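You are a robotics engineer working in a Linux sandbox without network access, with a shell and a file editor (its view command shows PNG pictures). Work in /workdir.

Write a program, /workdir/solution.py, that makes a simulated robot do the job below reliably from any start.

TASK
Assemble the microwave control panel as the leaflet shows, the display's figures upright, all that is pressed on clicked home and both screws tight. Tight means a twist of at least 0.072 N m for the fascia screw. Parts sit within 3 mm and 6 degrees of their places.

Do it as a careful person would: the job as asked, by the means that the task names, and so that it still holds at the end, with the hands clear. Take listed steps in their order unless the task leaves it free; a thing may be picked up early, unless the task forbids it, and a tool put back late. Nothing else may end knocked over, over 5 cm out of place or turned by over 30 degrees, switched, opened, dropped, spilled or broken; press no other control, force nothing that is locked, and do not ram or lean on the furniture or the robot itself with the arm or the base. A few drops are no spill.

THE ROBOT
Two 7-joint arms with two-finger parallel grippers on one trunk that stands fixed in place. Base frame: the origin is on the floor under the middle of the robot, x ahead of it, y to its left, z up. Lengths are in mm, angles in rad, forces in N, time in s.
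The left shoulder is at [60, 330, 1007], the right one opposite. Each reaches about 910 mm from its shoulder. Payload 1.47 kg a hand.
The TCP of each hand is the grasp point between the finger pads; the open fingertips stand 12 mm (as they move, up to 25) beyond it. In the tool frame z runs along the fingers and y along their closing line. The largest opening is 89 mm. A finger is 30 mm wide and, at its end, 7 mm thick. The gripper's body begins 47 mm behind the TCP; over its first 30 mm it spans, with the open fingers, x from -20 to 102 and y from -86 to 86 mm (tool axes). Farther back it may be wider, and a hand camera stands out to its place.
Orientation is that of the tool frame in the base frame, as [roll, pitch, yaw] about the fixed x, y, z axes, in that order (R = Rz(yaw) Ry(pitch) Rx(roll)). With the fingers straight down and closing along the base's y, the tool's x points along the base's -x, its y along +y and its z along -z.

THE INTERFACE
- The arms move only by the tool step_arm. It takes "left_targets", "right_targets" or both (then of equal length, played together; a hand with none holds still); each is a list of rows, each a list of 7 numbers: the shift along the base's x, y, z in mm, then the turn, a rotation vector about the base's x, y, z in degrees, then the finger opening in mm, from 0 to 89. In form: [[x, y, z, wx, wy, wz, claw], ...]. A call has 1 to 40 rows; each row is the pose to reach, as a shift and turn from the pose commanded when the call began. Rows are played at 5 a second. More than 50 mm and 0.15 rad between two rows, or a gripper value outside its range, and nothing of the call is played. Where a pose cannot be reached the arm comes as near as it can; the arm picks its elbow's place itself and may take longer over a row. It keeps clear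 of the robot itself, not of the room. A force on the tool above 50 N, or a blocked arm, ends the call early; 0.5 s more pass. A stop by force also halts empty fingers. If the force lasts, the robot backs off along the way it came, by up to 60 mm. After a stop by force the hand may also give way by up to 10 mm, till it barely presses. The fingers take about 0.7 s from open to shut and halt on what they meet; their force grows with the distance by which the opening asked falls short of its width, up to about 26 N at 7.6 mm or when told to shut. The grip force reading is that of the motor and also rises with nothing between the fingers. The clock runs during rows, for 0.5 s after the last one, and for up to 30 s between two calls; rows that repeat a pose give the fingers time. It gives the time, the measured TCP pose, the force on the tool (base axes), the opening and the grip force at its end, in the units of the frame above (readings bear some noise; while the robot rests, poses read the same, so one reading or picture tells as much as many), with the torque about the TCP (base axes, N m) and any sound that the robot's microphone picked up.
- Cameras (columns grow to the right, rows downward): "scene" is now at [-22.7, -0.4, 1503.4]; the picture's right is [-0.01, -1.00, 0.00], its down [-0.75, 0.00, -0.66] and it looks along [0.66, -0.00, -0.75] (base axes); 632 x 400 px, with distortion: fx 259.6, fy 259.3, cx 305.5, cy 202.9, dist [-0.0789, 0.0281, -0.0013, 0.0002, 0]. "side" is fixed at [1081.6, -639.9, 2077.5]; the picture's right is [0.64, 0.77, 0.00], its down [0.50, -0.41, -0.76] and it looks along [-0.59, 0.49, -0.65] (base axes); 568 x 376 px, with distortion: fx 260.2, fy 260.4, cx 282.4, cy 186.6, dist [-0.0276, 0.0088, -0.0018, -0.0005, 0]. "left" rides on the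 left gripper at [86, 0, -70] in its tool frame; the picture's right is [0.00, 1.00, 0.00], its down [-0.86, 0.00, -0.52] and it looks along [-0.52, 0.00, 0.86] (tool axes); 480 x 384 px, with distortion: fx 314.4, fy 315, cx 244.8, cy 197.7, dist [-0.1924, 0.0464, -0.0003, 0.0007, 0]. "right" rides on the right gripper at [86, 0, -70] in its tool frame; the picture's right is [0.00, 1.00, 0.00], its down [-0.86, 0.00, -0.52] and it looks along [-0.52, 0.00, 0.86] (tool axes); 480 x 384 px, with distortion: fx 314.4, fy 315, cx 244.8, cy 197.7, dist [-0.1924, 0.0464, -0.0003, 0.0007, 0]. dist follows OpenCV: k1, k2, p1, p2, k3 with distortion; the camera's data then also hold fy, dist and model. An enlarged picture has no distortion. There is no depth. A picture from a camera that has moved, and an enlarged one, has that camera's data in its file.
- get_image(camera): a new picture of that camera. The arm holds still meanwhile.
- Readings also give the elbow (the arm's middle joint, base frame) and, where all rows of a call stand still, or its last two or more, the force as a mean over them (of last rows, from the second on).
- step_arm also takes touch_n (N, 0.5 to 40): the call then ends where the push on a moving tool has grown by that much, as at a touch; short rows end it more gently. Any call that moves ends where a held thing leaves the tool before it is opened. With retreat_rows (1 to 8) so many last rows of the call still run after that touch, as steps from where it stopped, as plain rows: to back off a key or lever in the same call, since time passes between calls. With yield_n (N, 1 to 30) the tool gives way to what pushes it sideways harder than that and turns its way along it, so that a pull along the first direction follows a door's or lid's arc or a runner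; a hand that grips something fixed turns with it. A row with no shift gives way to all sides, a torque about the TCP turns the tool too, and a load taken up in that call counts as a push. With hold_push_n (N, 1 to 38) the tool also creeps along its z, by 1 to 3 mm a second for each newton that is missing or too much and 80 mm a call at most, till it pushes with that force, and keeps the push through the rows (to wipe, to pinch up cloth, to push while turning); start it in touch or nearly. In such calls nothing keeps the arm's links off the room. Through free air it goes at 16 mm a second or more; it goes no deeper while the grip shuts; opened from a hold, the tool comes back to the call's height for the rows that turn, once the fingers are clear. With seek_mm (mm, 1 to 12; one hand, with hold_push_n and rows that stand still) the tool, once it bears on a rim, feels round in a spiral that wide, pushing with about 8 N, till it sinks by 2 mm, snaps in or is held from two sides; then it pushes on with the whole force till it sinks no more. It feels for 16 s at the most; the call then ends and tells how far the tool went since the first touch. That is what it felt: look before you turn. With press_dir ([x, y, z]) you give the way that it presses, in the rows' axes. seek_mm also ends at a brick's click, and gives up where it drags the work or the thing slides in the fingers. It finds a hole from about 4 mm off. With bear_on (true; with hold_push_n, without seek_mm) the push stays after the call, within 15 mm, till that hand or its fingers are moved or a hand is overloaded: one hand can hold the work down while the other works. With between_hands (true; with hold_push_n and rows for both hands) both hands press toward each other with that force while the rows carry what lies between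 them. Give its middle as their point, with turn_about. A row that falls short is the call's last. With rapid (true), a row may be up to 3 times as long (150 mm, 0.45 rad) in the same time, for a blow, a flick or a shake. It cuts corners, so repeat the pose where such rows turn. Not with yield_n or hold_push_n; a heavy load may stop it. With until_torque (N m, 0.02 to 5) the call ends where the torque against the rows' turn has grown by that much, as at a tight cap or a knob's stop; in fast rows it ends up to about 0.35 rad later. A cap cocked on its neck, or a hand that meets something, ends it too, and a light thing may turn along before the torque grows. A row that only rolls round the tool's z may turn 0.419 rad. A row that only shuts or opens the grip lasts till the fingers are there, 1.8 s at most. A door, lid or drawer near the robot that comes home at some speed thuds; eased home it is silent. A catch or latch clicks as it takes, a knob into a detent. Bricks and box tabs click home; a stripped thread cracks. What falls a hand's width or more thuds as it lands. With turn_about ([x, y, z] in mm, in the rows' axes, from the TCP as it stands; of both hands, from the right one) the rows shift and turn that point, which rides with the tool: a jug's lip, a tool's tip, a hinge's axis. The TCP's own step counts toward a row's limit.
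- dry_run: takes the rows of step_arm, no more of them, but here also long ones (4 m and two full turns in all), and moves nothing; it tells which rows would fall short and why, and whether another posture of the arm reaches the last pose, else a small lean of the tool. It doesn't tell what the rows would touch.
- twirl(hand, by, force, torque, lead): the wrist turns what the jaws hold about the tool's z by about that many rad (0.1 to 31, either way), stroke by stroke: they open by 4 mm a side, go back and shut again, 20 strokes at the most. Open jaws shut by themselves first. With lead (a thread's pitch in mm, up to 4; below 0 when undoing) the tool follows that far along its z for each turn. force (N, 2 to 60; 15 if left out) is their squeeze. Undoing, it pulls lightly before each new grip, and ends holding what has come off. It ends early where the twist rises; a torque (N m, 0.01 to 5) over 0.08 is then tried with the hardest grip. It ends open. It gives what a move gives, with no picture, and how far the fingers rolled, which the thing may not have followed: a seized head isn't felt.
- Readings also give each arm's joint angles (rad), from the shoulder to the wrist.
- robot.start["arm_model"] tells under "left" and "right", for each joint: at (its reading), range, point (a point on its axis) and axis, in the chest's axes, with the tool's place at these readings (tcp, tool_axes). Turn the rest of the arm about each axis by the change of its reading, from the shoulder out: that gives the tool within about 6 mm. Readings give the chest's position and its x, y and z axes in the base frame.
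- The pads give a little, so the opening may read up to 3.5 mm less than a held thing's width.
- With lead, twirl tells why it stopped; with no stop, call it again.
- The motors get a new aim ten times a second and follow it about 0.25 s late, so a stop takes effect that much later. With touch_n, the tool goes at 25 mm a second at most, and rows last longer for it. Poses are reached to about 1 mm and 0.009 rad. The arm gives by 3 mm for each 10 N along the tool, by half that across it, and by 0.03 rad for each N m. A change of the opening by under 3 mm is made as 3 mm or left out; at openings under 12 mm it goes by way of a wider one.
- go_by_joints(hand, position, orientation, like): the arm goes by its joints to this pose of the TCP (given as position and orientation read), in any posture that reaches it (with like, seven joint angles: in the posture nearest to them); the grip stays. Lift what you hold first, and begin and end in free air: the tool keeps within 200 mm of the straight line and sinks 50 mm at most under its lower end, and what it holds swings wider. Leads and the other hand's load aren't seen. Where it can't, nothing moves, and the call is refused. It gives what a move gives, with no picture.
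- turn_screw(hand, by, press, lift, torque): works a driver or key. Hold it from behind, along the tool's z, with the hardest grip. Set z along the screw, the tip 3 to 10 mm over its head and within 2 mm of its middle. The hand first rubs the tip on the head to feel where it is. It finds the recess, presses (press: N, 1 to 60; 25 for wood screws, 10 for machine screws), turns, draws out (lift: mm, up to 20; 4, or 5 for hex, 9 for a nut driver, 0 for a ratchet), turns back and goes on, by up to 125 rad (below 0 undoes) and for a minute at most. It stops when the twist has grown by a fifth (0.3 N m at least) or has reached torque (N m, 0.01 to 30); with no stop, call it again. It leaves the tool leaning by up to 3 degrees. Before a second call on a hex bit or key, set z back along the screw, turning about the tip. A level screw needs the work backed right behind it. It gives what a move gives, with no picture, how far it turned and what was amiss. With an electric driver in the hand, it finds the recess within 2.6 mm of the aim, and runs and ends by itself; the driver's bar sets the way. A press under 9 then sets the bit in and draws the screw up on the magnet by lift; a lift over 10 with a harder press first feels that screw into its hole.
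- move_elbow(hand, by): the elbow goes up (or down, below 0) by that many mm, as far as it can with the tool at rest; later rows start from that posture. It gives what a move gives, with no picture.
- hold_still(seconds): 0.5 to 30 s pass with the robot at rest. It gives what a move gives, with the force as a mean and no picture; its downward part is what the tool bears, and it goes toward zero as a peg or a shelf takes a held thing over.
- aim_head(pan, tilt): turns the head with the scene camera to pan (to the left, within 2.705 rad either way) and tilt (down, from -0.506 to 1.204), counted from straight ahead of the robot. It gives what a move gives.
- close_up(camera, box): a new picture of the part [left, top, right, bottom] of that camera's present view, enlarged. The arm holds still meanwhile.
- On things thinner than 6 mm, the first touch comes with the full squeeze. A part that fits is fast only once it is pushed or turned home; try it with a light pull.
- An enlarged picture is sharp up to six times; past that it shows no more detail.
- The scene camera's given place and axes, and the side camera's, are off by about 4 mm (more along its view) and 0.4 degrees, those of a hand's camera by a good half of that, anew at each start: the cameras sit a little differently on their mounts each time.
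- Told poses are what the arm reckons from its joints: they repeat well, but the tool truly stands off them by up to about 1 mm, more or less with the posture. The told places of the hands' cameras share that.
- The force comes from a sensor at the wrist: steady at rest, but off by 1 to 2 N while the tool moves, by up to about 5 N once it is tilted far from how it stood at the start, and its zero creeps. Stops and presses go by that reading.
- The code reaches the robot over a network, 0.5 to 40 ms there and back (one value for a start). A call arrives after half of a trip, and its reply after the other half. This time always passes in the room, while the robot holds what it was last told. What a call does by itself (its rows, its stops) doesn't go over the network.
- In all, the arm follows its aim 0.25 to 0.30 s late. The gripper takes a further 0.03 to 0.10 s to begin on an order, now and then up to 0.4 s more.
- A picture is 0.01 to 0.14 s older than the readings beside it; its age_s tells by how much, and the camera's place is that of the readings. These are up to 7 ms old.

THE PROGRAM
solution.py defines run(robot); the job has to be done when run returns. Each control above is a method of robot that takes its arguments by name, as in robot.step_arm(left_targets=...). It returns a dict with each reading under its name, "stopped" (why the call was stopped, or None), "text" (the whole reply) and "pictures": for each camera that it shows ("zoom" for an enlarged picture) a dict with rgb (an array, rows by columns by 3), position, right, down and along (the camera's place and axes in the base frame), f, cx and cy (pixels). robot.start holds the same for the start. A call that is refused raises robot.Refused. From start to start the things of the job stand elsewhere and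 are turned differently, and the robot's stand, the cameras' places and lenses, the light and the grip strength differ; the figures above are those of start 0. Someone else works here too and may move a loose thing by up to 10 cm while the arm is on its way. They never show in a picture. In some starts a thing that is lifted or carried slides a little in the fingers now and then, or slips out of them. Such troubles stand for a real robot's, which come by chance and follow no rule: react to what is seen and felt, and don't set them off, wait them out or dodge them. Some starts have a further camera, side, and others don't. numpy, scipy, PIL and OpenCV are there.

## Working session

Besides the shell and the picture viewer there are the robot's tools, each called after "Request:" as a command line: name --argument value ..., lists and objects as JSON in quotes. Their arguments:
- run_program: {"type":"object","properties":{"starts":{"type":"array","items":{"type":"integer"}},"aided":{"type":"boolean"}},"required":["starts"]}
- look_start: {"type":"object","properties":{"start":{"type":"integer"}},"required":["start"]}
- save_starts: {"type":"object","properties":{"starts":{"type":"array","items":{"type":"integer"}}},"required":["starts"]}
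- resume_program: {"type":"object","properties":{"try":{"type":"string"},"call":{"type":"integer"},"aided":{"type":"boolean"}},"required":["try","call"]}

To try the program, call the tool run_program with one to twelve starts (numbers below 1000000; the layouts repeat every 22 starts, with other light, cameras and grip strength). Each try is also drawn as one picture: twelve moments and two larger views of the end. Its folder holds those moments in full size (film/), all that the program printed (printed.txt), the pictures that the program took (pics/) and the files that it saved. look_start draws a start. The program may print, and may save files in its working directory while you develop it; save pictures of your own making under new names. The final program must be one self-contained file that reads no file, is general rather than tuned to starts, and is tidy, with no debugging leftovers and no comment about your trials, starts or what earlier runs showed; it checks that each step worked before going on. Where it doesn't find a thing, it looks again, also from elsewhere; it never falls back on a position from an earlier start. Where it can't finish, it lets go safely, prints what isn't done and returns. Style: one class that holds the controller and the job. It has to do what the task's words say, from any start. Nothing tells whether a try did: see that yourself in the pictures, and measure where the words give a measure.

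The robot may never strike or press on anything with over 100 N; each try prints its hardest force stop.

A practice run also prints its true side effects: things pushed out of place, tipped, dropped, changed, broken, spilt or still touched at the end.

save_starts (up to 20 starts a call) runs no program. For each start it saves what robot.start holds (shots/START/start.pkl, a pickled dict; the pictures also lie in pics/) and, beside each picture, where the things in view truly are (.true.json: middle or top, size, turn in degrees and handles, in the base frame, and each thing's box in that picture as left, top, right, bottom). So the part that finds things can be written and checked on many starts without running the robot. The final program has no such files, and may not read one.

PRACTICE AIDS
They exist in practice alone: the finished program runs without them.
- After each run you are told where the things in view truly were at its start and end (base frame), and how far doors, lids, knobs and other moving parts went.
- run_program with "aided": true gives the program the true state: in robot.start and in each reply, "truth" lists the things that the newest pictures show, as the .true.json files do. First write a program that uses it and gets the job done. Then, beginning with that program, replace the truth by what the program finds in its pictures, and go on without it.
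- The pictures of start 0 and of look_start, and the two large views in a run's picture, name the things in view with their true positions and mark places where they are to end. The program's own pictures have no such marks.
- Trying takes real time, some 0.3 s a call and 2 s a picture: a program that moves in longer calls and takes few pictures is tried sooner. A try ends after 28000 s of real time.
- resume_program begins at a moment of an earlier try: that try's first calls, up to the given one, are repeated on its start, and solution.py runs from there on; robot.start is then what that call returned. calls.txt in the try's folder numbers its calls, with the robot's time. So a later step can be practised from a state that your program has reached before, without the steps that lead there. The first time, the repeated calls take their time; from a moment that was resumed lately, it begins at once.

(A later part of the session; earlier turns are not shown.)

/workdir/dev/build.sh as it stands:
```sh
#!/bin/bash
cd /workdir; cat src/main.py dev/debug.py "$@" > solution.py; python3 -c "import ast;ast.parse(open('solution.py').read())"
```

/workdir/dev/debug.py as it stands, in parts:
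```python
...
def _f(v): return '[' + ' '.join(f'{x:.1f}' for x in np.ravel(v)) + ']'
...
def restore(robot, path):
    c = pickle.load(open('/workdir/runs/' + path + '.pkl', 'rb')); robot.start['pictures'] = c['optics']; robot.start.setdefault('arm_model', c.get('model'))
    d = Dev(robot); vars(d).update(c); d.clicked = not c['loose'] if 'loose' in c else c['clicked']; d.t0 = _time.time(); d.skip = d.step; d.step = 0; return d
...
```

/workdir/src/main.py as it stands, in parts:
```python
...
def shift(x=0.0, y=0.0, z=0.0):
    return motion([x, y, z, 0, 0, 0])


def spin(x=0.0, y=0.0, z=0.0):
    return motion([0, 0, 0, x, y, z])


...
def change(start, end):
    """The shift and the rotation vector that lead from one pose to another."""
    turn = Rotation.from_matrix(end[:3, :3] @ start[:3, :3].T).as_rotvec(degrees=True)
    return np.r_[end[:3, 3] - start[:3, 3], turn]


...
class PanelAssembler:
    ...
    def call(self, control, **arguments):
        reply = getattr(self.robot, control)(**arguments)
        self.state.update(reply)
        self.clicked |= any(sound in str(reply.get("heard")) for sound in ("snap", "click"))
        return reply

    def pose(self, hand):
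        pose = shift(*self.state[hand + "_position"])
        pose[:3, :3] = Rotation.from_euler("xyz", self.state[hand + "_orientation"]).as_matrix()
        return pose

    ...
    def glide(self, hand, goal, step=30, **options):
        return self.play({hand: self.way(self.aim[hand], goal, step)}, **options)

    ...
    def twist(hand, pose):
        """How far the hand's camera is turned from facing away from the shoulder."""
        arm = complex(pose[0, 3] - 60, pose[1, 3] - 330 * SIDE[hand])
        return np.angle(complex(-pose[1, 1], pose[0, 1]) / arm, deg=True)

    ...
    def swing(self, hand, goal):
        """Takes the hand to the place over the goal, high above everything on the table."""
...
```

View /tmp/m.png

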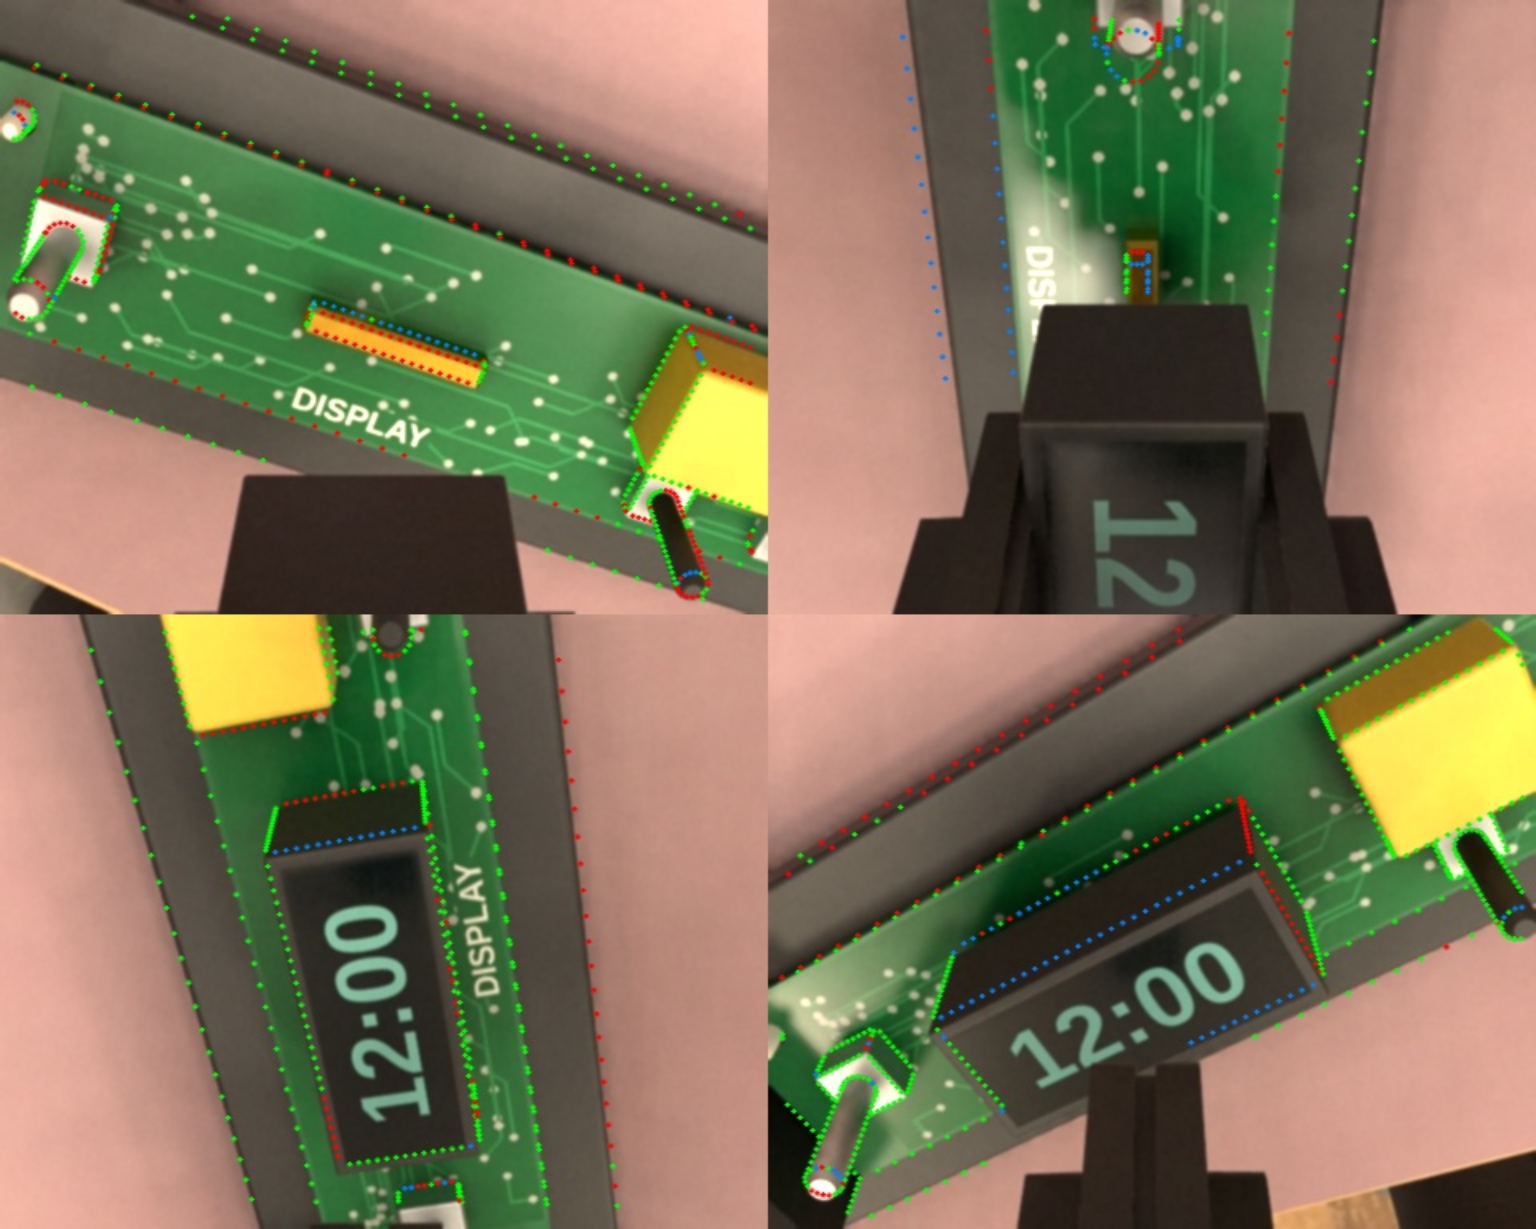

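```bash
cd /workdir; sed -n 72,82p runs/078_start17/calls.txt; cat > /tmp/e2.py <<'E'
def run(robot):
    s=restore(robot,'078_start17/cp60')
    rng=np.random.default_rng(1)
    for i in range(14):
        g=shift(rng.uniform(560,660),rng.uniform(-50,350),890)@spin(z=rng.uniform(-110,90))@spin(x=180)
        t0=s.state['t']; s.swing('left',g); out=[(s.state['t']-t0,change(g,s.pose('left')))]; t0=s.state['t']
        for k in range(3):
            s.call('hold_still',seconds=0.5); out.append((s.state['t']-t0,change(g,s.pose('left'))))
        end=out[-1][1]
        print('leap ',' | '.join(f'{t:.2f} {_f(e-end)}' for t,e in out[:3]),_f(end))
        g=g@spin(z=-70 if s.twist('left',g)>0 else 70)@shift(z=30)
        t0=s.state['t']; s.glide('left',g); out=[(s.state['t']-t0,change(g,s.pose('left')))]; t0=s.state['t']
        for k in range(3):
            s.call('hold_still',seconds=0.5); out.append((s.state['t']-t0,change(g,s.pose('left'))))
        end=out[-1][1]
        print('glide',' | '.join(f'{t:.2f} {_f(e-end)}' for t,e in out[:3]),_f(end))
E
dev/build.sh /tmp/e2.py
```

```text
72 104.8 s step_arm
73 104.9 s close_up
74 106.0 s step_arm
75 107.2 s step_arm
76 108.2 s go_by_joints
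77 108.3 s close_up
78 110.6 s step_arm
79 110.7 s close_up
80 112.0 s close_up
81 114.3 s step_arm
82 116.6 s step_arm
```

Request:
resume_program --try "078_start17" --call 60

```text
start 17: the program ran to its end; ended at 255 s after 126 calls; force stops 0; side effects: none; picture: runs/079_start17/film.png
truly, at the start (base frame, mm): panel housing middle [601.0, 34.0, 759.0], turned -79.0 degrees; panel circuit board middle [732.0, 78.0, 768.0], turned -96.0 degrees; panel fascia middle [822.0, 81.0, 755.0], turned -92.0 degrees; display module middle [614.0, 340.0, 751.0], turned -125.0 degrees; plug-in relay middle [682.0, 265.0, 748.0], turned -101.0 degrees; plug-in relay middle [616.0, 242.0, 748.0], turned -87.0 degrees; buzzer middle [559.0, 348.0, 747.0], turned -58.0 degrees; blue panel button middle [711.0, -161.0, 746.0], turned -117.0 degrees; yellow panel button middle [554.0, -172.0, 746.0], turned -55.0 degrees; white panel button middle [741.0, -262.0, 746.0], turned -129.0 degrees; red panel button middle [606.0, -187.0, 746.0], turned -62.0 degrees; green panel button middle [631.0, -279.0, 746.0], turned -122.0 degrees; panel knob middle [773.0, 298.0, 748.0], turned -76.0 degrees; panel knob middle [841.0, 379.0, 748.0], turned -123.0 degrees; fascia screw middle [760.0, -214.0, 757.0], turned -87.0 degrees
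truly, at the end (base frame, mm): panel housing middle [601.0, 34.0, 759.0], turned -79.0 degrees; panel circuit board middle [600.0, 34.0, 774.0], turned -79.0 degrees; panel fascia middle [822.0, 81.0, 755.0], turned -92.0 degrees; display module middle [614.0, 340.0, 751.0], turned -125.0 degrees; plug-in relay middle [682.0, 265.0, 748.0], turned -101.0 degrees; plug-in relay middle [616.0, 242.0, 748.0], turned -87.0 degrees; buzzer middle [559.0, 348.0, 747.0], turned -58.0 degrees; blue panel button middle [711.0, -161.0, 746.0], turned -117.0 degrees; yellow panel button middle [554.0, -172.0, 746.0], turned -55.0 degrees; white panel button middle [741.0, -262.0, 746.0], turned -129.0 degrees; red panel button middle [606.0, -187.0, 746.0], turned -62.0 degrees; green panel button middle [631.0, -279.0, 746.0], turned -122.0 degrees; panel knob middle [773.0, 298.0, 748.0], turned -76.0 degrees; panel knob middle [841.0, 379.0, 748.0], turned -123.0 degrees; fascia screw middle [760.0, -214.0, 757.0], turned -87.0 degrees; board rest middle [732.0, 78.0, 745.0], turned -96.0 degrees
.0 0.0 0.0 0.0 0.0 0.0] [-0.5 0.3 -0.3 0.1 -0.1 0.1]
leap  3.70 [0.0 -0.1 0.0 0.1 -0.1 0.1] | 1.00 [0.0 0.0 0.0 0.0 0.0 0.0] | 2.10 [0.0 0.0 0.0 0.0 0.0 0.0] [-0.1 -0.1 0.4 -0.1 0.2 0.0]
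glide 2.30 [0.0 -0.2 -0.1 0.0 -0.0 0.2] | 1.10 [0.0 0.0 0.0 0.0 0.0 0.0] | 2.10 [0.0 0.0 0.0 0.0 0.0 0.0] [-0.3 -0.1 -0.1 -0.1 -0.1 -0.1]
leap  2.10 [0.0 0.0 0.3 -0.1 -0.1 0.0] | 1.00 [0.1 0.0 0.0 0.0 0.0 0.0] | 2.10 [0.0 0.0 0.0 0.0 0.0 0.0] [-0.4 -0.1 -0.2 -0.1 0.0 -0.1]
glide 2.30 [0.3 0.2 0.0 -0.0 -0.0 0.2] | 1.10 [0.0 0.0 0.0 0.0 0.0 0.0] | 2.10 [0.0 0.0 0.0 0.0 0.0 0.0] [-0.1 -0.1 -0.3 -0.1 0.2 -0.2]
leap  2.10 [0.0 -0.1 -1.0 -0.1 0.0 -0.1] | 1.00 [0.0 0.0 0.0 0.0 0.0 0.0] | 2.00 [0.0 0.0 0.0 0.0 0.0 0.0] [-0.1 0.1 0.4 -0.1 -0.0 -0.0]
glide 2.30 [0.0 0.7 -0.4 -0.0 -0.0 0.3] | 1.10 [0.0 0.0 0.0 0.0 0.0 0.0] | 2.10 [0.0 0.0 0.0 0.0 0.0 0.0] [0.3 0.3 -0.2 -0.1 0.2 0.2]
leap  4.70 [0.0 0.3 0.0 0.0 0.0 0.0] | 1.00 [0.0 0.0 0.0 0.0 0.0 0.0] | 2.10 [0.0 0.0 0.0 0.0 0.0 0.0] [-0.5 -0.3 -0.3 -0.0 -0.1 0.2]
glide 2.40 [-0.1 0.1 -0.2 -0.1 0.0 0.2] | 1.00 [0.0 0.0 0.0 0.0 0.0 0.0] | 2.00 [0.0 0.0 0.0 0.0 0.0 0.0] [0.1 0.1 0.2 -0.1 -0.0 0.2]
leap  2.50 [-0.4 -0.1 -0.6 0.1 0.1 0.2] | 1.00 [0.0 0.0 0.1 -0.1 0.0 -0.0] | 2.10 [0.0 0.0 0.0 0.0 0.0 0.0] [-0.1 -0.2 0.2 0.2 0.0 -0.2]
glide 2.50 [-0.1 -0.2 -0.3 -0.1 0.1 0.1] | 1.00 [0.0 0.0 0.1 -0.1 0.1 0.0] | 2.10 [0.0 0.0 0.0 0.0 0.0 0.0] [-0.1 0.0 -0.2 -0.1 0.2 -0.3]
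leap  4.00 [0.0 -0.1 0.1 0.0 -0.0 -0.1] | 1.00 [0.0 0.1 0.0 0.0 0.0 0.0] | 2.10 [0.0 0.1 0.0 0.0 0.0 0.0] [0.1 -0.3 -0.1 0.1 0.0 -0.1]
glide 2.30 [0.0 0.3 -0.3 -0.0 -0.0 0.2] | 1.10 [-0.1 0.0 0.0 0.0 0.0 0.0] | 2.10 [-0.1 0.0 0.0 0.0 0.0 0.0] [-0.0 -0.0 0.3 -0.2 0.1 -0.0]
leap  2.20 [-1.0 -0.9 -0.1 -0.2 -0.1 -0.1] | 1.00 [0.1 0.0 0.0 0.0 0.0 0.0] | 2.10 [0.0 0.0 0.0 0.0 0.0 0.0] [0.1 -0.0 0.0 0.0 0.1 0.1]
glide 2.50 [-0.1 0.0 -0.3 -0.0 -0.0 0.1] | 1.00 [0.0 0.1 0.1 0.0 0.0 0.0] | 2.00 [0.0 0.1 0.0 0.0 0.0 0.0] [0.2 -0.2 -0.4 -0.1 0.1 0.1]
leap  4.60 [-0.1 -0.1 0.0 -0.0 -0.1 -0.1] | 1.00 [0.0 0.0 -0.1 0.0 0.0 0.0] | 2.00 [0.0 0.0 0.0 0.0 0.0 0.0] [-0.2 0.1 0.3 -0.1 0.0 0.0]
glide 2.30 [-0.1 0.1 -0.1 0.0 0.1 0.2] | 1.00 [0.0 0.0 0.1 0.0 0.0 0.0] | 2.10 [0.0 0.0 0.0 0.0 0.0 0.0] [0.2 0.7 -0.3 -0.2 0.0 -0.4]
leap  1.80 [-0.1 0.3 -0.1 0.0 0.0 0.0] | 1.00 [0.1 0.0 0.0 0.0 0.0 0.0] | 2.00 [0.0 0.0 0.0 0.0 0.0 0.0] [-0.1 -0.0 0.0 -0.0 -0.1 -0.1]
glide 2.40 [0.0 0.0 -0.1 -0.0 -0.0 0.1] | 1.00 [0.0 0.0 0.0 0.0 0.0 0.0] | 2.00 [0.0 0.0 0.0 0.0 0.0 0.0] [-0.0 0.1 -0.4 -0.2 -0.0 -0.1]
```

```bash
cd /workdir; ls; wc -l src/main.py; cat dev/b.sh; sed -n 1,420p src/main.py
```

```text
dev
pics
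runs
shots
solution.py
src
start0
1228 src/main.py
#!/bin/bash
# usage: dev/b.sh "python statements"
echo -e "$1" > /tmp/x.py; /workdir/dev/build.sh /tmp/x.py
"""Assembles the microwave control panel with two arms and their hand cameras.

Lengths are in mm, angles in degrees and poses are 4 x 4 matrices. A part's frame lies in the middle
of its underside, with u along it, v across it and z up.
"""
from contextlib import suppress
from itertools import product
from types import SimpleNamespace

import cv2
import numpy as np
from numpy.linalg import inv, norm
from scipy.optimize import linear_sum_assignment
from scipy.spatial.transform import Rotation


def shift(x=0.0, y=0.0, z=0.0):
    return motion([x, y, z, 0, 0, 0])


def spin(x=0.0, y=0.0, z=0.0):
    return motion([0, 0, 0, x, y, z])


def motion(six):
    """The pose of a shift and a rotation vector."""
    pose = np.eye(4)
    pose[:3, :3] = cv2.Rodrigues(np.radians(np.array(six[3:], float)))[0]
    pose[:3, 3] = six[:3]
    return pose


def change(start, end):
    """The shift and the rotation vector that lead from one pose to another."""
    turn = Rotation.from_matrix(end[:3, :3] @ start[:3, :3].T).as_rotvec(degrees=True)
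    return np.r_[end[:3, 3] - start[:3, 3], turn]


def moved(pose, six):
    """The pose, shifted and turned about its own origin."""
    result = spin(*six[3:]) @ pose
    result[:3, 3] = pose[:3, 3] + six[:3]
    return result


def carry(pose, points):
    return np.asarray(points, float) @ pose[:3, :3].T + pose[:3, 3]


def best(results):
    """The one of several (thing, quality) pairs with the highest quality."""
    return max(results, key=lambda result: result[1])


def lie_of(pose):
    """The one of the ways to lie on the table that a pose comes nearest to."""
    return max(LIES, key=lambda lie: lie[2, :3] @ pose[2, :3])


def placed(shape, u, v, z):
    return [(a + u, b + v, c, d, low + z, high + z) for a, b, c, d, low, high in shape]


# A shape lists blocks as (u, v, half length, half width, bottom, top). A block without a width is
# round, and one without a height is a mark or a hole in a surface.
ENDS = (-1, 1)
STEMS = (-14, 12, 38, 64, 90)
SHAPES = {
    "housing": [(0, 0, 176, 36, 3.3, 10.6)]
    + [(158 * end, 0, 8.45, 24.5, 11.7, 35.8) for end in ENDS]
    + [(158 * end, 0, 6.45, 22.5, 38.9, 38.9) for end in ENDS]
    + [(158 * end, 0, 2.15, 0, 38.9, 38.9) for end in ENDS]
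    + [(138 * end, 14, 2.1, 0, 16.3, 22.9) for end in ENDS],
    "board": [(0, 0, 146, 22, 0, 1.6), (-12.1, 8.5, 12.9, 10.45, 2.2, 19)]
    + [(138 * end, 14, 2.3, 0, 1.6, 1.6) for end in ENDS]
    + [(126 * end, 0, 5.8, 5.8, 1.6, 9.4) for end in ENDS]
    + [(126 * end, 0, 3, 0, 9.9, 33.2) for end in ENDS]
    + [(u, -12, 4.8, 4.8, 1.6, 6.3) for u in STEMS]
    + [(u, -12, 2.5, 0, 6.8, 32.3) for u in STEMS]
    + [(u, 11, 5.2, 1.75, 3.2, 6.75) for u in (30, 68)]
    + [(-70, 0, 15.3, 1.75, 3.6, 7.65), (103, 12, 2.2, 0, 2.4, 6.7)],
    "fascia": [(0, 0, 170, 28, 0, 29.7), (-70, 0, 29.2, 13.2, 29.7, 29.7)]
    + [(158 * end, 0, 2.7, 0, 29.7, 29.7) for end in ENDS]
    + [(126 * end, 0, 4.15, 0, 29.7, 29.7) for end in ENDS]
    + [(u, -12, 3.65, 0, 29.7, 29.7) for u in STEMS]
    + [(u, 11.1, 8, 1.55, 29.7, 29.7) for u in STEMS],
    "display": [(0, 0, 27.9, 11.9, 0, 22.6)],
    "relay": [(0, 0, 9.9, 6.9, 0, 16.5)],
    "buzzer": [(0, 0, 6.9, 0, 0, 13.5), (0, 0, 1.2, 0, 13.5, 13.5)],
    "knob": [(0, 0, 14.8, 0, 0, 16.4), (0, 0, 12.45, 0, 16.6, 16.6)],
    "button": [(0, 0, 7.65, 0, 0, 11.45)],
    "screw": [(0, 0, 4.4, 0, 14, 16.8), (0, 0, 2.5, 0, 1.5, 14)],
    "screw's core": [(0, 0, 4.4, 0, 14, 17.2), (0, 0, 2.1, 0, 0.5, 14)],
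    "block": [(0, 0, 35, 16, 0, 16)],
}
SOCKETS = {"display": (16.9, 3), "relay": (6.4, 2.9), "buzzer": (3.4, 0), "knob": (4.1, 0), "button": (3.4, 0)}

# Colours as (brightness, red over green, blue over green): logarithms, relative to the table's.
PALETTE = [
    ("table", 0, 0, 0), ("table", -0.22, 0, 0), ("dark", -0.6, -0.16, 0), ("dark", -1.1, -0.03, 0),
    ("grey", 0.05, -0.2, 0), ("white", 0.6, -0.19, 0), ("wood", 0, 0.04, -0.37),
    ("orange", -0.15, 0.38, -0.7), ("orange", 0.1, 0.27, -0.35), ("yellow", 0.2, -0.05, -0.85),
    ("red", -0.15, 0.6, -0.03), ("green", -0.35, -0.65, -0.42), ("blue", -0.1, -0.43, 0.38),
    ("mint", -0.2, -0.55, -0.05), ("violet", -0.3, 0, 0.35),
]
TONE = np.float32([[0.1, 1, 0], [0.1, -1, -1], [0.1, 0, 1]])
BUTTONS = ("blue", "yellow", "white", "red", "green")


def kind(shape, colours, side, *, handle=0, floor=3.0, stands=0.0, symmetry=360, push=8, within=3.0):
    """A kind of part: on which side it is looked for first, which block the fingers take and how far
    above that block's foot they end, how high it stands, the turn that leaves it the same, and the
    push that has to bring it within some height of its seat."""
    return dict(shape=SHAPES[shape], colours=colours, side=side, handle=SHAPES[shape][handle], floor=floor,
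                stands=stands, symmetry=symmetry, push=push, within=within, support=[], socket=SOCKETS.get(shape))


KINDS = {
    "housing": kind("housing", ("dark",), 0),
    "board": kind("board", ("green", "mint", "yellow"), 0, handle=1, floor=5.5, stands=10, push=4),
    "fascia": kind("fascia", ("grey", "white"), 0),
    "block": kind("block", ("wood",), -1, symmetry=180),
    "screw": kind("screw", ("grey", "white", "dark"), -1, floor=-3.2, stands=8, symmetry=15, push=4),
    "display": kind("display", ("dark", "grey", "white", "mint"), 1, push=16),
    "relay": kind("relay", ("orange",), 1, symmetry=180),
    "buzzer": kind("buzzer", ("dark", "grey"), 1, symmetry=15),
    "knob": kind("knob", ("dark", "grey", "white"), 1, symmetry=15, within=5),
    **{colour + " button": kind("button", (colour,), -1, symmetry=15, within=4) for colour in BUTTONS},
}


def new_part(name):
    return SimpleNamespace(name=name, pose=None, hints=[], **KINDS[name])


# Where the parts belong, in the housing's frame.
BOARD_SEAT = (0, 0, 16)
BOARD_PARTS = {(-70, 0, 17.6): "display", (103, 12, 17.6): "buzzer", (30, 11, 17.6): "relay", (68, 11, 17.6): "relay"}
FASCIA_SEAT = (0, 0, 12)
FASCIA_TOP = 41.7
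SCREW_SEATS = {"left": (-158, 0, 32.3), "right": (158, 0, 32.3)}
BUTTON_SEATS = [(u, -12, 43) for u in STEMS]
KNOB_SEATS = [(126 * end, 0, 43.7) for end in ENDS]
BLOCK_HOLES = (-18, 18)
SCREW_TURNS = 7
TIGHT = 0.085

SIDE = {"left": 1, "right": -1}
OTHER = {"left": "right", "right": "left"}
DOWN = [0, 0, -1]
TABLE = 740.0
CRUISE = 885.0
REACH = 640.0
FINGERS_DOWN = spin(z=90) @ spin(x=180)
LOOKING_DOWN = spin(y=-36) @ spin(x=180)
EITHER_WAY = (spin(), spin(z=180))
LIES = (spin(), spin(x=90), spin(x=90) @ spin(z=90), spin(x=180), spin(x=80))
UPRIGHT, ON_SIDE, ON_END, ON_TOP, ON_RIM = LIES
FALLEN_SCREW = shift(z=4.6) @ ON_RIM @ shift(z=-15.4)
LOOKOUTS = [("left", 570, 320), ("left", 570, 30), ("right", 570, -250),
            ("right", 640, -60), ("left", 660, 220), ("right", 660, -330), ("left", 520, 420)]
MAP = np.stack(np.meshgrid(np.arange(440, 1000, 2.0), np.arange(-640, 640, 2.0), indexing="ij"), -1)
FLAT = (20, 20, 2, 0, 0, 20)
ON_TABLE = (20, 20, 0, 0, 0, 20)
NUDGE = (2, 2, 1, 0, 0, 1)
LENS_SLACK = np.array([2.5, 2.5, 4, 0.25, 0.25, 0.25, 0.005])
FOUND = 0.45
TRIES = 6


class PanelAssembler:
    """The robot's controller and the job. A step that did not work raises RuntimeError."""

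    def __init__(self, robot):
        self.robot, self.state = robot, dict(robot.start)
        self.troubles = (RuntimeError, ValueError, cv2.error, robot.Refused)
        self.aim = {hand: self.pose(hand) for hand in SIDE}
        self.claw = {hand: min(89.0, self.state[hand + "_opening"]) for hand in SIDE}
        self.optics = {hand: robot.start["pictures"][hand] for hand in SIDE}
        self.mount = {}
        for hand, picture in self.optics.items():
            camera = shift(*picture["position"])
            camera[:3, :3] = Rotation.from_matrix(
                np.c_[picture["right"], picture["down"], picture["along"]]).as_matrix()
            self.mount[hand] = inv(self.aim[hand]) @ camera
        self.lens = {hand: np.zeros(7) for hand in SIDE}
        self.held = {}
        self.filled = set()
        self.fallen = set()
        self.failures = 0
        self.clicked = False
        self.panel = new_part("housing")
        self.names = {BOARD_SEAT: "board", **BOARD_PARTS, **dict.fromkeys(SCREW_SEATS.values(), "screw"),
                      **dict.fromkeys(KNOB_SEATS, "knob")}

    # Moving

    def call(self, control, **arguments):
        reply = getattr(self.robot, control)(**arguments)
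        self.state.update(reply)
        self.clicked |= any(sound in str(reply.get("heard")) for sound in ("snap", "click"))
        return reply

    def pose(self, hand):
        pose = shift(*self.state[hand + "_position"])
        pose[:3, :3] = Rotation.from_euler("xyz", self.state[hand + "_orientation"]).as_matrix()
        return pose

    def force(self, hand):
        return np.array(self.state[hand + "_ft_force"], float)

    def play(self, paths, **options):
        """Plays a list of poses for each hand and returns why it stopped early, if it did."""
        rows = {hand + "_targets": [[*change(self.aim[hand], pose).tolist(), float(self.claw[hand])] for pose in path]
                for hand, path in paths.items()}
        stopped = self.call("step_arm", **rows, **options)["stopped"]
        pressing = "hold_push_n" in options
        for hand, path in paths.items():
            if len(paths) == 1 and not pressing and norm(change(path[-1], self.pose(hand))[:3]) > 8:
                stopped = stopped or "the hand fell short"
            self.aim[hand] = self.pose(hand) if stopped or pressing else path[-1]
        if self.held and "left the tool" in str(stopped):
            raise RuntimeError("the part slipped out of the fingers")
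        return stopped

    @staticmethod
    def way(start, end, step, count=1):
        """Poses on the straight way between two, at most a step apart."""
        six = change(start, end)
        count = max(count, int(np.ceil(max(norm(six[:3]) / step, norm(six[3:]) / 8))))
        return [moved(start, six * index / count) for index in range(1, count + 1)]

    def glide(self, hand, goal, step=30, **options):
        return self.play({hand: self.way(self.aim[hand], goal, step)}, **options)

    def rise(self, hand, height, step=15):
        self.glide(hand, shift(z=height) @ self.aim[hand], step)

    def grip(self, hand, opening):
        if opening != self.claw[hand]:
            self.claw[hand] = opening
            self.play({hand: [self.aim[hand]] * 2})
        return self.state[hand + "_opening"]

    def roll(self, hand, centre, angle):
        """Rolls the hand about its own axis to an angle from the centre pose."""
        now = inv(centre) @ self.aim[hand]
        angles = np.linspace(np.degrees(np.arctan2(now[1, 0], now[0, 0])), angle, 10)
        self.play({hand: [centre @ spin(z=angle) for angle in angles]})

    def downward(self, hand):
        """The way to press for a straight push: somewhat inward, as the loaded arm bends outward."""
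        inward = (60, 330 * SIDE[hand]) - self.aim[hand][:2, 3]
        return [*(0.35 * inward / norm(inward)).tolist(), -1]

    def push(self, hand, force):
        """Presses what is held down with this force, giving way sideways, and eases off again."""
        for newtons in (force, 2)[:1 + (force > 5)]:
            self.play({hand: [self.aim[hand]] * 10}, hold_push_n=newtons, press_dir=DOWN, yield_n=1)

    def press(self, hand):
        """Presses straight down, harder and harder till something clicks, and eases off again."""
        free = self.force(hand)
        for newtons in (14, 20, 26, 32, 37, 37):
            relief = shift(*(self.force(hand) - free)[:2] / 6)
            self.play({hand: [relief @ self.aim[hand]] * 8}, hold_push_n=newtons, press_dir=self.downward(hand))
            if self.clicked:
                break
        self.play({hand: [self.aim[hand]] * 8}, hold_push_n=2, press_dir=self.downward(hand))

    @staticmethod
    def stretch(hand, pose):
        """How far the wrist's centre is from the shoulder with the tool at this pose."""
        arm = carry(pose, (0, 0, -247)) - (60, 330 * SIDE[hand], 1007)
        along = arm @ pose[:3, 2]
        return np.hypot(along, norm(arm - along * pose[:3, 2]) - 76)

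    @staticmethod
    def twist(hand, pose):
        """How far the hand's camera is turned from facing away from the shoulder."""
        arm = complex(pose[0, 3] - 60, pose[1, 3] - 330 * SIDE[hand])
        return np.angle(complex(-pose[1, 1], pose[0, 1]) / arm, deg=True)

    def reachable(self, hand, pose):
        return abs(self.twist(hand, pose)) < 125 and all(
            self.stretch(hand, shift(z=height) @ pose) < REACH for height in (0, 45))

    def overhead(self, hand, pose):
        """The pose raised to a height fit for travel, and drawn in as far as the arm needs."""
        pose = shift(z=max(0, CRUISE - pose[2, 3])) @ pose
        while self.stretch(hand, pose) > REACH:
            inward = (60, 330 * SIDE[hand]) - pose[:2, 3]
            pose = shift(*4 * inward / norm(inward)) @ pose
        return pose

    def posture(self, hand, goal):
        """Joint angles that reach the pose with the elbow up."""
        model = self.robot.start["arm_model"][hand]
        limits = np.array(model["range"]) + (0.12, -0.12)
        home = shift(*model["tcp"])
        home[:3, :3] = Rotation.from_matrix(np.array(model["tool_axes"]).T).as_matrix()
        bearing = np.arctan2(goal[1, 3] - 330 * SIDE[hand], goal[0, 3] - 60)
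        angles = np.array([-SIDE[hand] * bearing, 0.5, 0, 1.5, 0, 1.0, SIDE[hand] * np.radians(self.twist(hand, goal))])
        for _ in range(60):
            link, points, axes = shift(*self.state["chest position"]), [], []
            for point, axis, turn in zip(np.array(model["point"]), np.array(model["axis"]), angles - model["at"]):
                points.append(carry(link, point)), axes.append(link[:3, :3] @ axis)
                link = link @ shift(*point) @ spin(*np.degrees(turn) * axis) @ shift(*-point)
            error = change(link @ home, goal) * (1, 1, 1, 3.5, 3.5, 3.5)
            if norm(error) < 0.1:
                break
            slopes = np.c_[np.cross(axes, carry(link, home[:3, 3]) - points), 200 * np.array(axes)].T
            step = slopes.T @ np.linalg.solve(slopes @ slopes.T + 25 * np.eye(6), error)
            angles = np.clip(angles + step * min(1, 0.3 / abs(step).max()), *limits.T)
        return angles.tolist()

    def leap(self, hand, goal):
        """Moves the arm by its joints, through free air."""
        stopped = self.call("go_by_joints", hand=hand, position=goal[:3, 3].tolist(), like=self.posture(hand, goal),
                            orientation=Rotation.from_matrix(goal[:3, :3]).as_euler("xyz").tolist())["stopped"]
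        self.aim[hand] = self.pose(hand) if stopped else goal
        if stopped:
            raise RuntimeError(f"the {hand} arm stopped on its way: {stopped}")

    def swing(self, hand, goal):
        """Takes the hand to the place over the goal, high above everything on the table."""
        if self.aim[hand][2, 3] < CRUISE - 5:
            self.glide(hand, self.overhead(hand, self.aim[hand]))
        goal = self.overhead(hand, goal)
        if abs(change(self.aim[hand], goal)).max() > 0.1:
            try:
                self.leap(hand, goal)
            except self.robot.Refused:
                self.leap(hand, shift(520, 200 * SIDE[hand], 950) @ spin(x=180))
                self.leap(hand, goal)

    def park(self, hand):
        self.swing(hand, shift(430, 480 * SIDE[hand], 1000) @ spin(x=180))

    def travel(self, hand, goal):
        self.park(OTHER[hand])
        self.swing(hand, goal)

    # Seeing

    def look(self, hand, focus=None, radius=None):
        """A picture without distortion of a ball around the focus, or of all that the camera sees."""
        optics, lens = self.optics[hand], self.lens[hand]
        size = np.array(optics["rgb"].shape[1::-1], float)
        middle = half = size / 2
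        if focus is not None:
            local = carry(inv(self.pose(hand) @ self.mount[hand]), focus)
            slope = local[:2] / local[2]
            bend = 1 + optics["dist"][0] * (slope @ slope) + optics["dist"][1] * (slope @ slope) ** 2
            half = size * np.clip(radius * optics["f"] / local[2] / size[1], 1 / 12, 1 / 2)
            middle = np.clip(optics["f"] * bend * slope + (optics["cx"], optics["cy"]), half, size - half)
        box = np.r_[middle - half, middle + half].tolist()
        picture = self.call("close_up", camera=hand, box=box)["pictures"]["zoom"]
        image = picture["rgb"].astype(np.float32)
        image *= 140 / np.percentile(image.mean(2), 90)
        tool, gap = self.pose(hand), self.state[hand + "_opening"] / 2
        blockers = [([(0, (gap + 7) * end, 15, 7, -47, self.fingertips(2 * gap)) for end in ENDS], tool)]
        if hand in self.held:
            blockers.append((self.held[hand].shape, tool @ self.held[hand].in_hand))
        return SimpleNamespace(image=cv2.GaussianBlur(image, (0, 0), 0.5 if half[0] > 150 else 1.0), tool=tool,
                               camera=tool @ self.mount[hand] @ motion(lens[:6]), f=picture["f"] * (1 + lens[6]),
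                               centre=np.array([picture["cx"], picture["cy"]]), blockers=blockers, jolt=np.zeros(3))

    def facing(self, hand, focus, distance, axes):
        """The pose with these axes from which the hand's camera looks at the focus."""
        camera = axes @ self.mount[hand]
        return shift(*(focus - distance * camera[:3, 2] - camera[:3, 3])) @ axes

    @staticmethod
    def project(view, camera, points):
        local = carry(inv(camera), points)
        return local[..., :2] / np.maximum(local[..., 2:], 1) * view.f + view.centre

    @staticmethod
    def sample(image, pixels):
        pixels = pixels.astype(np.float32)
        return cv2.remap(image, pixels[..., 0], pixels[..., 1], cv2.INTER_LINEAR)

    @staticmethod
    def outline(shape, eye):
        """Points on the edges of a shape as seen from the eye, and the edges' directions."""
        lines, rows = [], []
        for u, v, length, width, low, high in shape:
            if width:
                posts = [(u + i * length, v + j * width) for i, j in ((1, 1), (-1, 1), (-1, -1), (1, -1))]
                lines += [((*posts[i - 1], z), (*posts[i], z)) for i in range(4) for z in {low, high}]
            else:
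                angle = np.linspace(0, 2 * np.pi, int(10 + 3 * length), endpoint=False)
                cos, sin = np.cos(angle), np.sin(angle)
                rows += [np.c_[u + length * cos, v + length * sin, z + 0 * cos, -sin, cos, 0 * cos]
                         for z in {low, high}]
                way = complex(eye[0] - u, eye[1] - v)
                flanks = np.angle(way) + np.arccos(min(1, length / abs(way))) * np.array(ENDS)
                posts = np.c_[u + length * np.cos(flanks), v + length * np.sin(flanks)]
            lines += [((*post, low), (*post, high)) for post in posts if high - low > 3]
        for start, end in np.array(lines, float):
            size = norm(end - start)
            steps = np.linspace(0, 1, int(3 + size / (1.5 + size / 100)))[1:-1, None]
            rows.append(np.c_[start + steps * (end - start), (end - start) / size + 0 * steps])
        return np.hsplit(np.vstack(rows), 2)

    @staticmethod
    def hidden(shape, points, eye, give=0.12):
        """Which points the shape hides from the eye."""
        ray = eye - points + 1e-7
        result = np.zeros(len(points), bool)
        for u, v, length, width, low, high in shape:
            if high == low:
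                continue
            first = ((u - length + give, v - (width or length) + give, low + give) - points) / ray
            second = ((u + length - give, v + (width or length) - give, high - give) - points) / ray
            near, far = np.minimum(first, second).max(1), np.maximum(first, second).min(1)
            if not width:
                offset, flat = points[:, :2] - (u, v), (ray[:, :2] ** 2).sum(1)
                middle = -(offset * ray[:, :2]).sum(1) / flat
```

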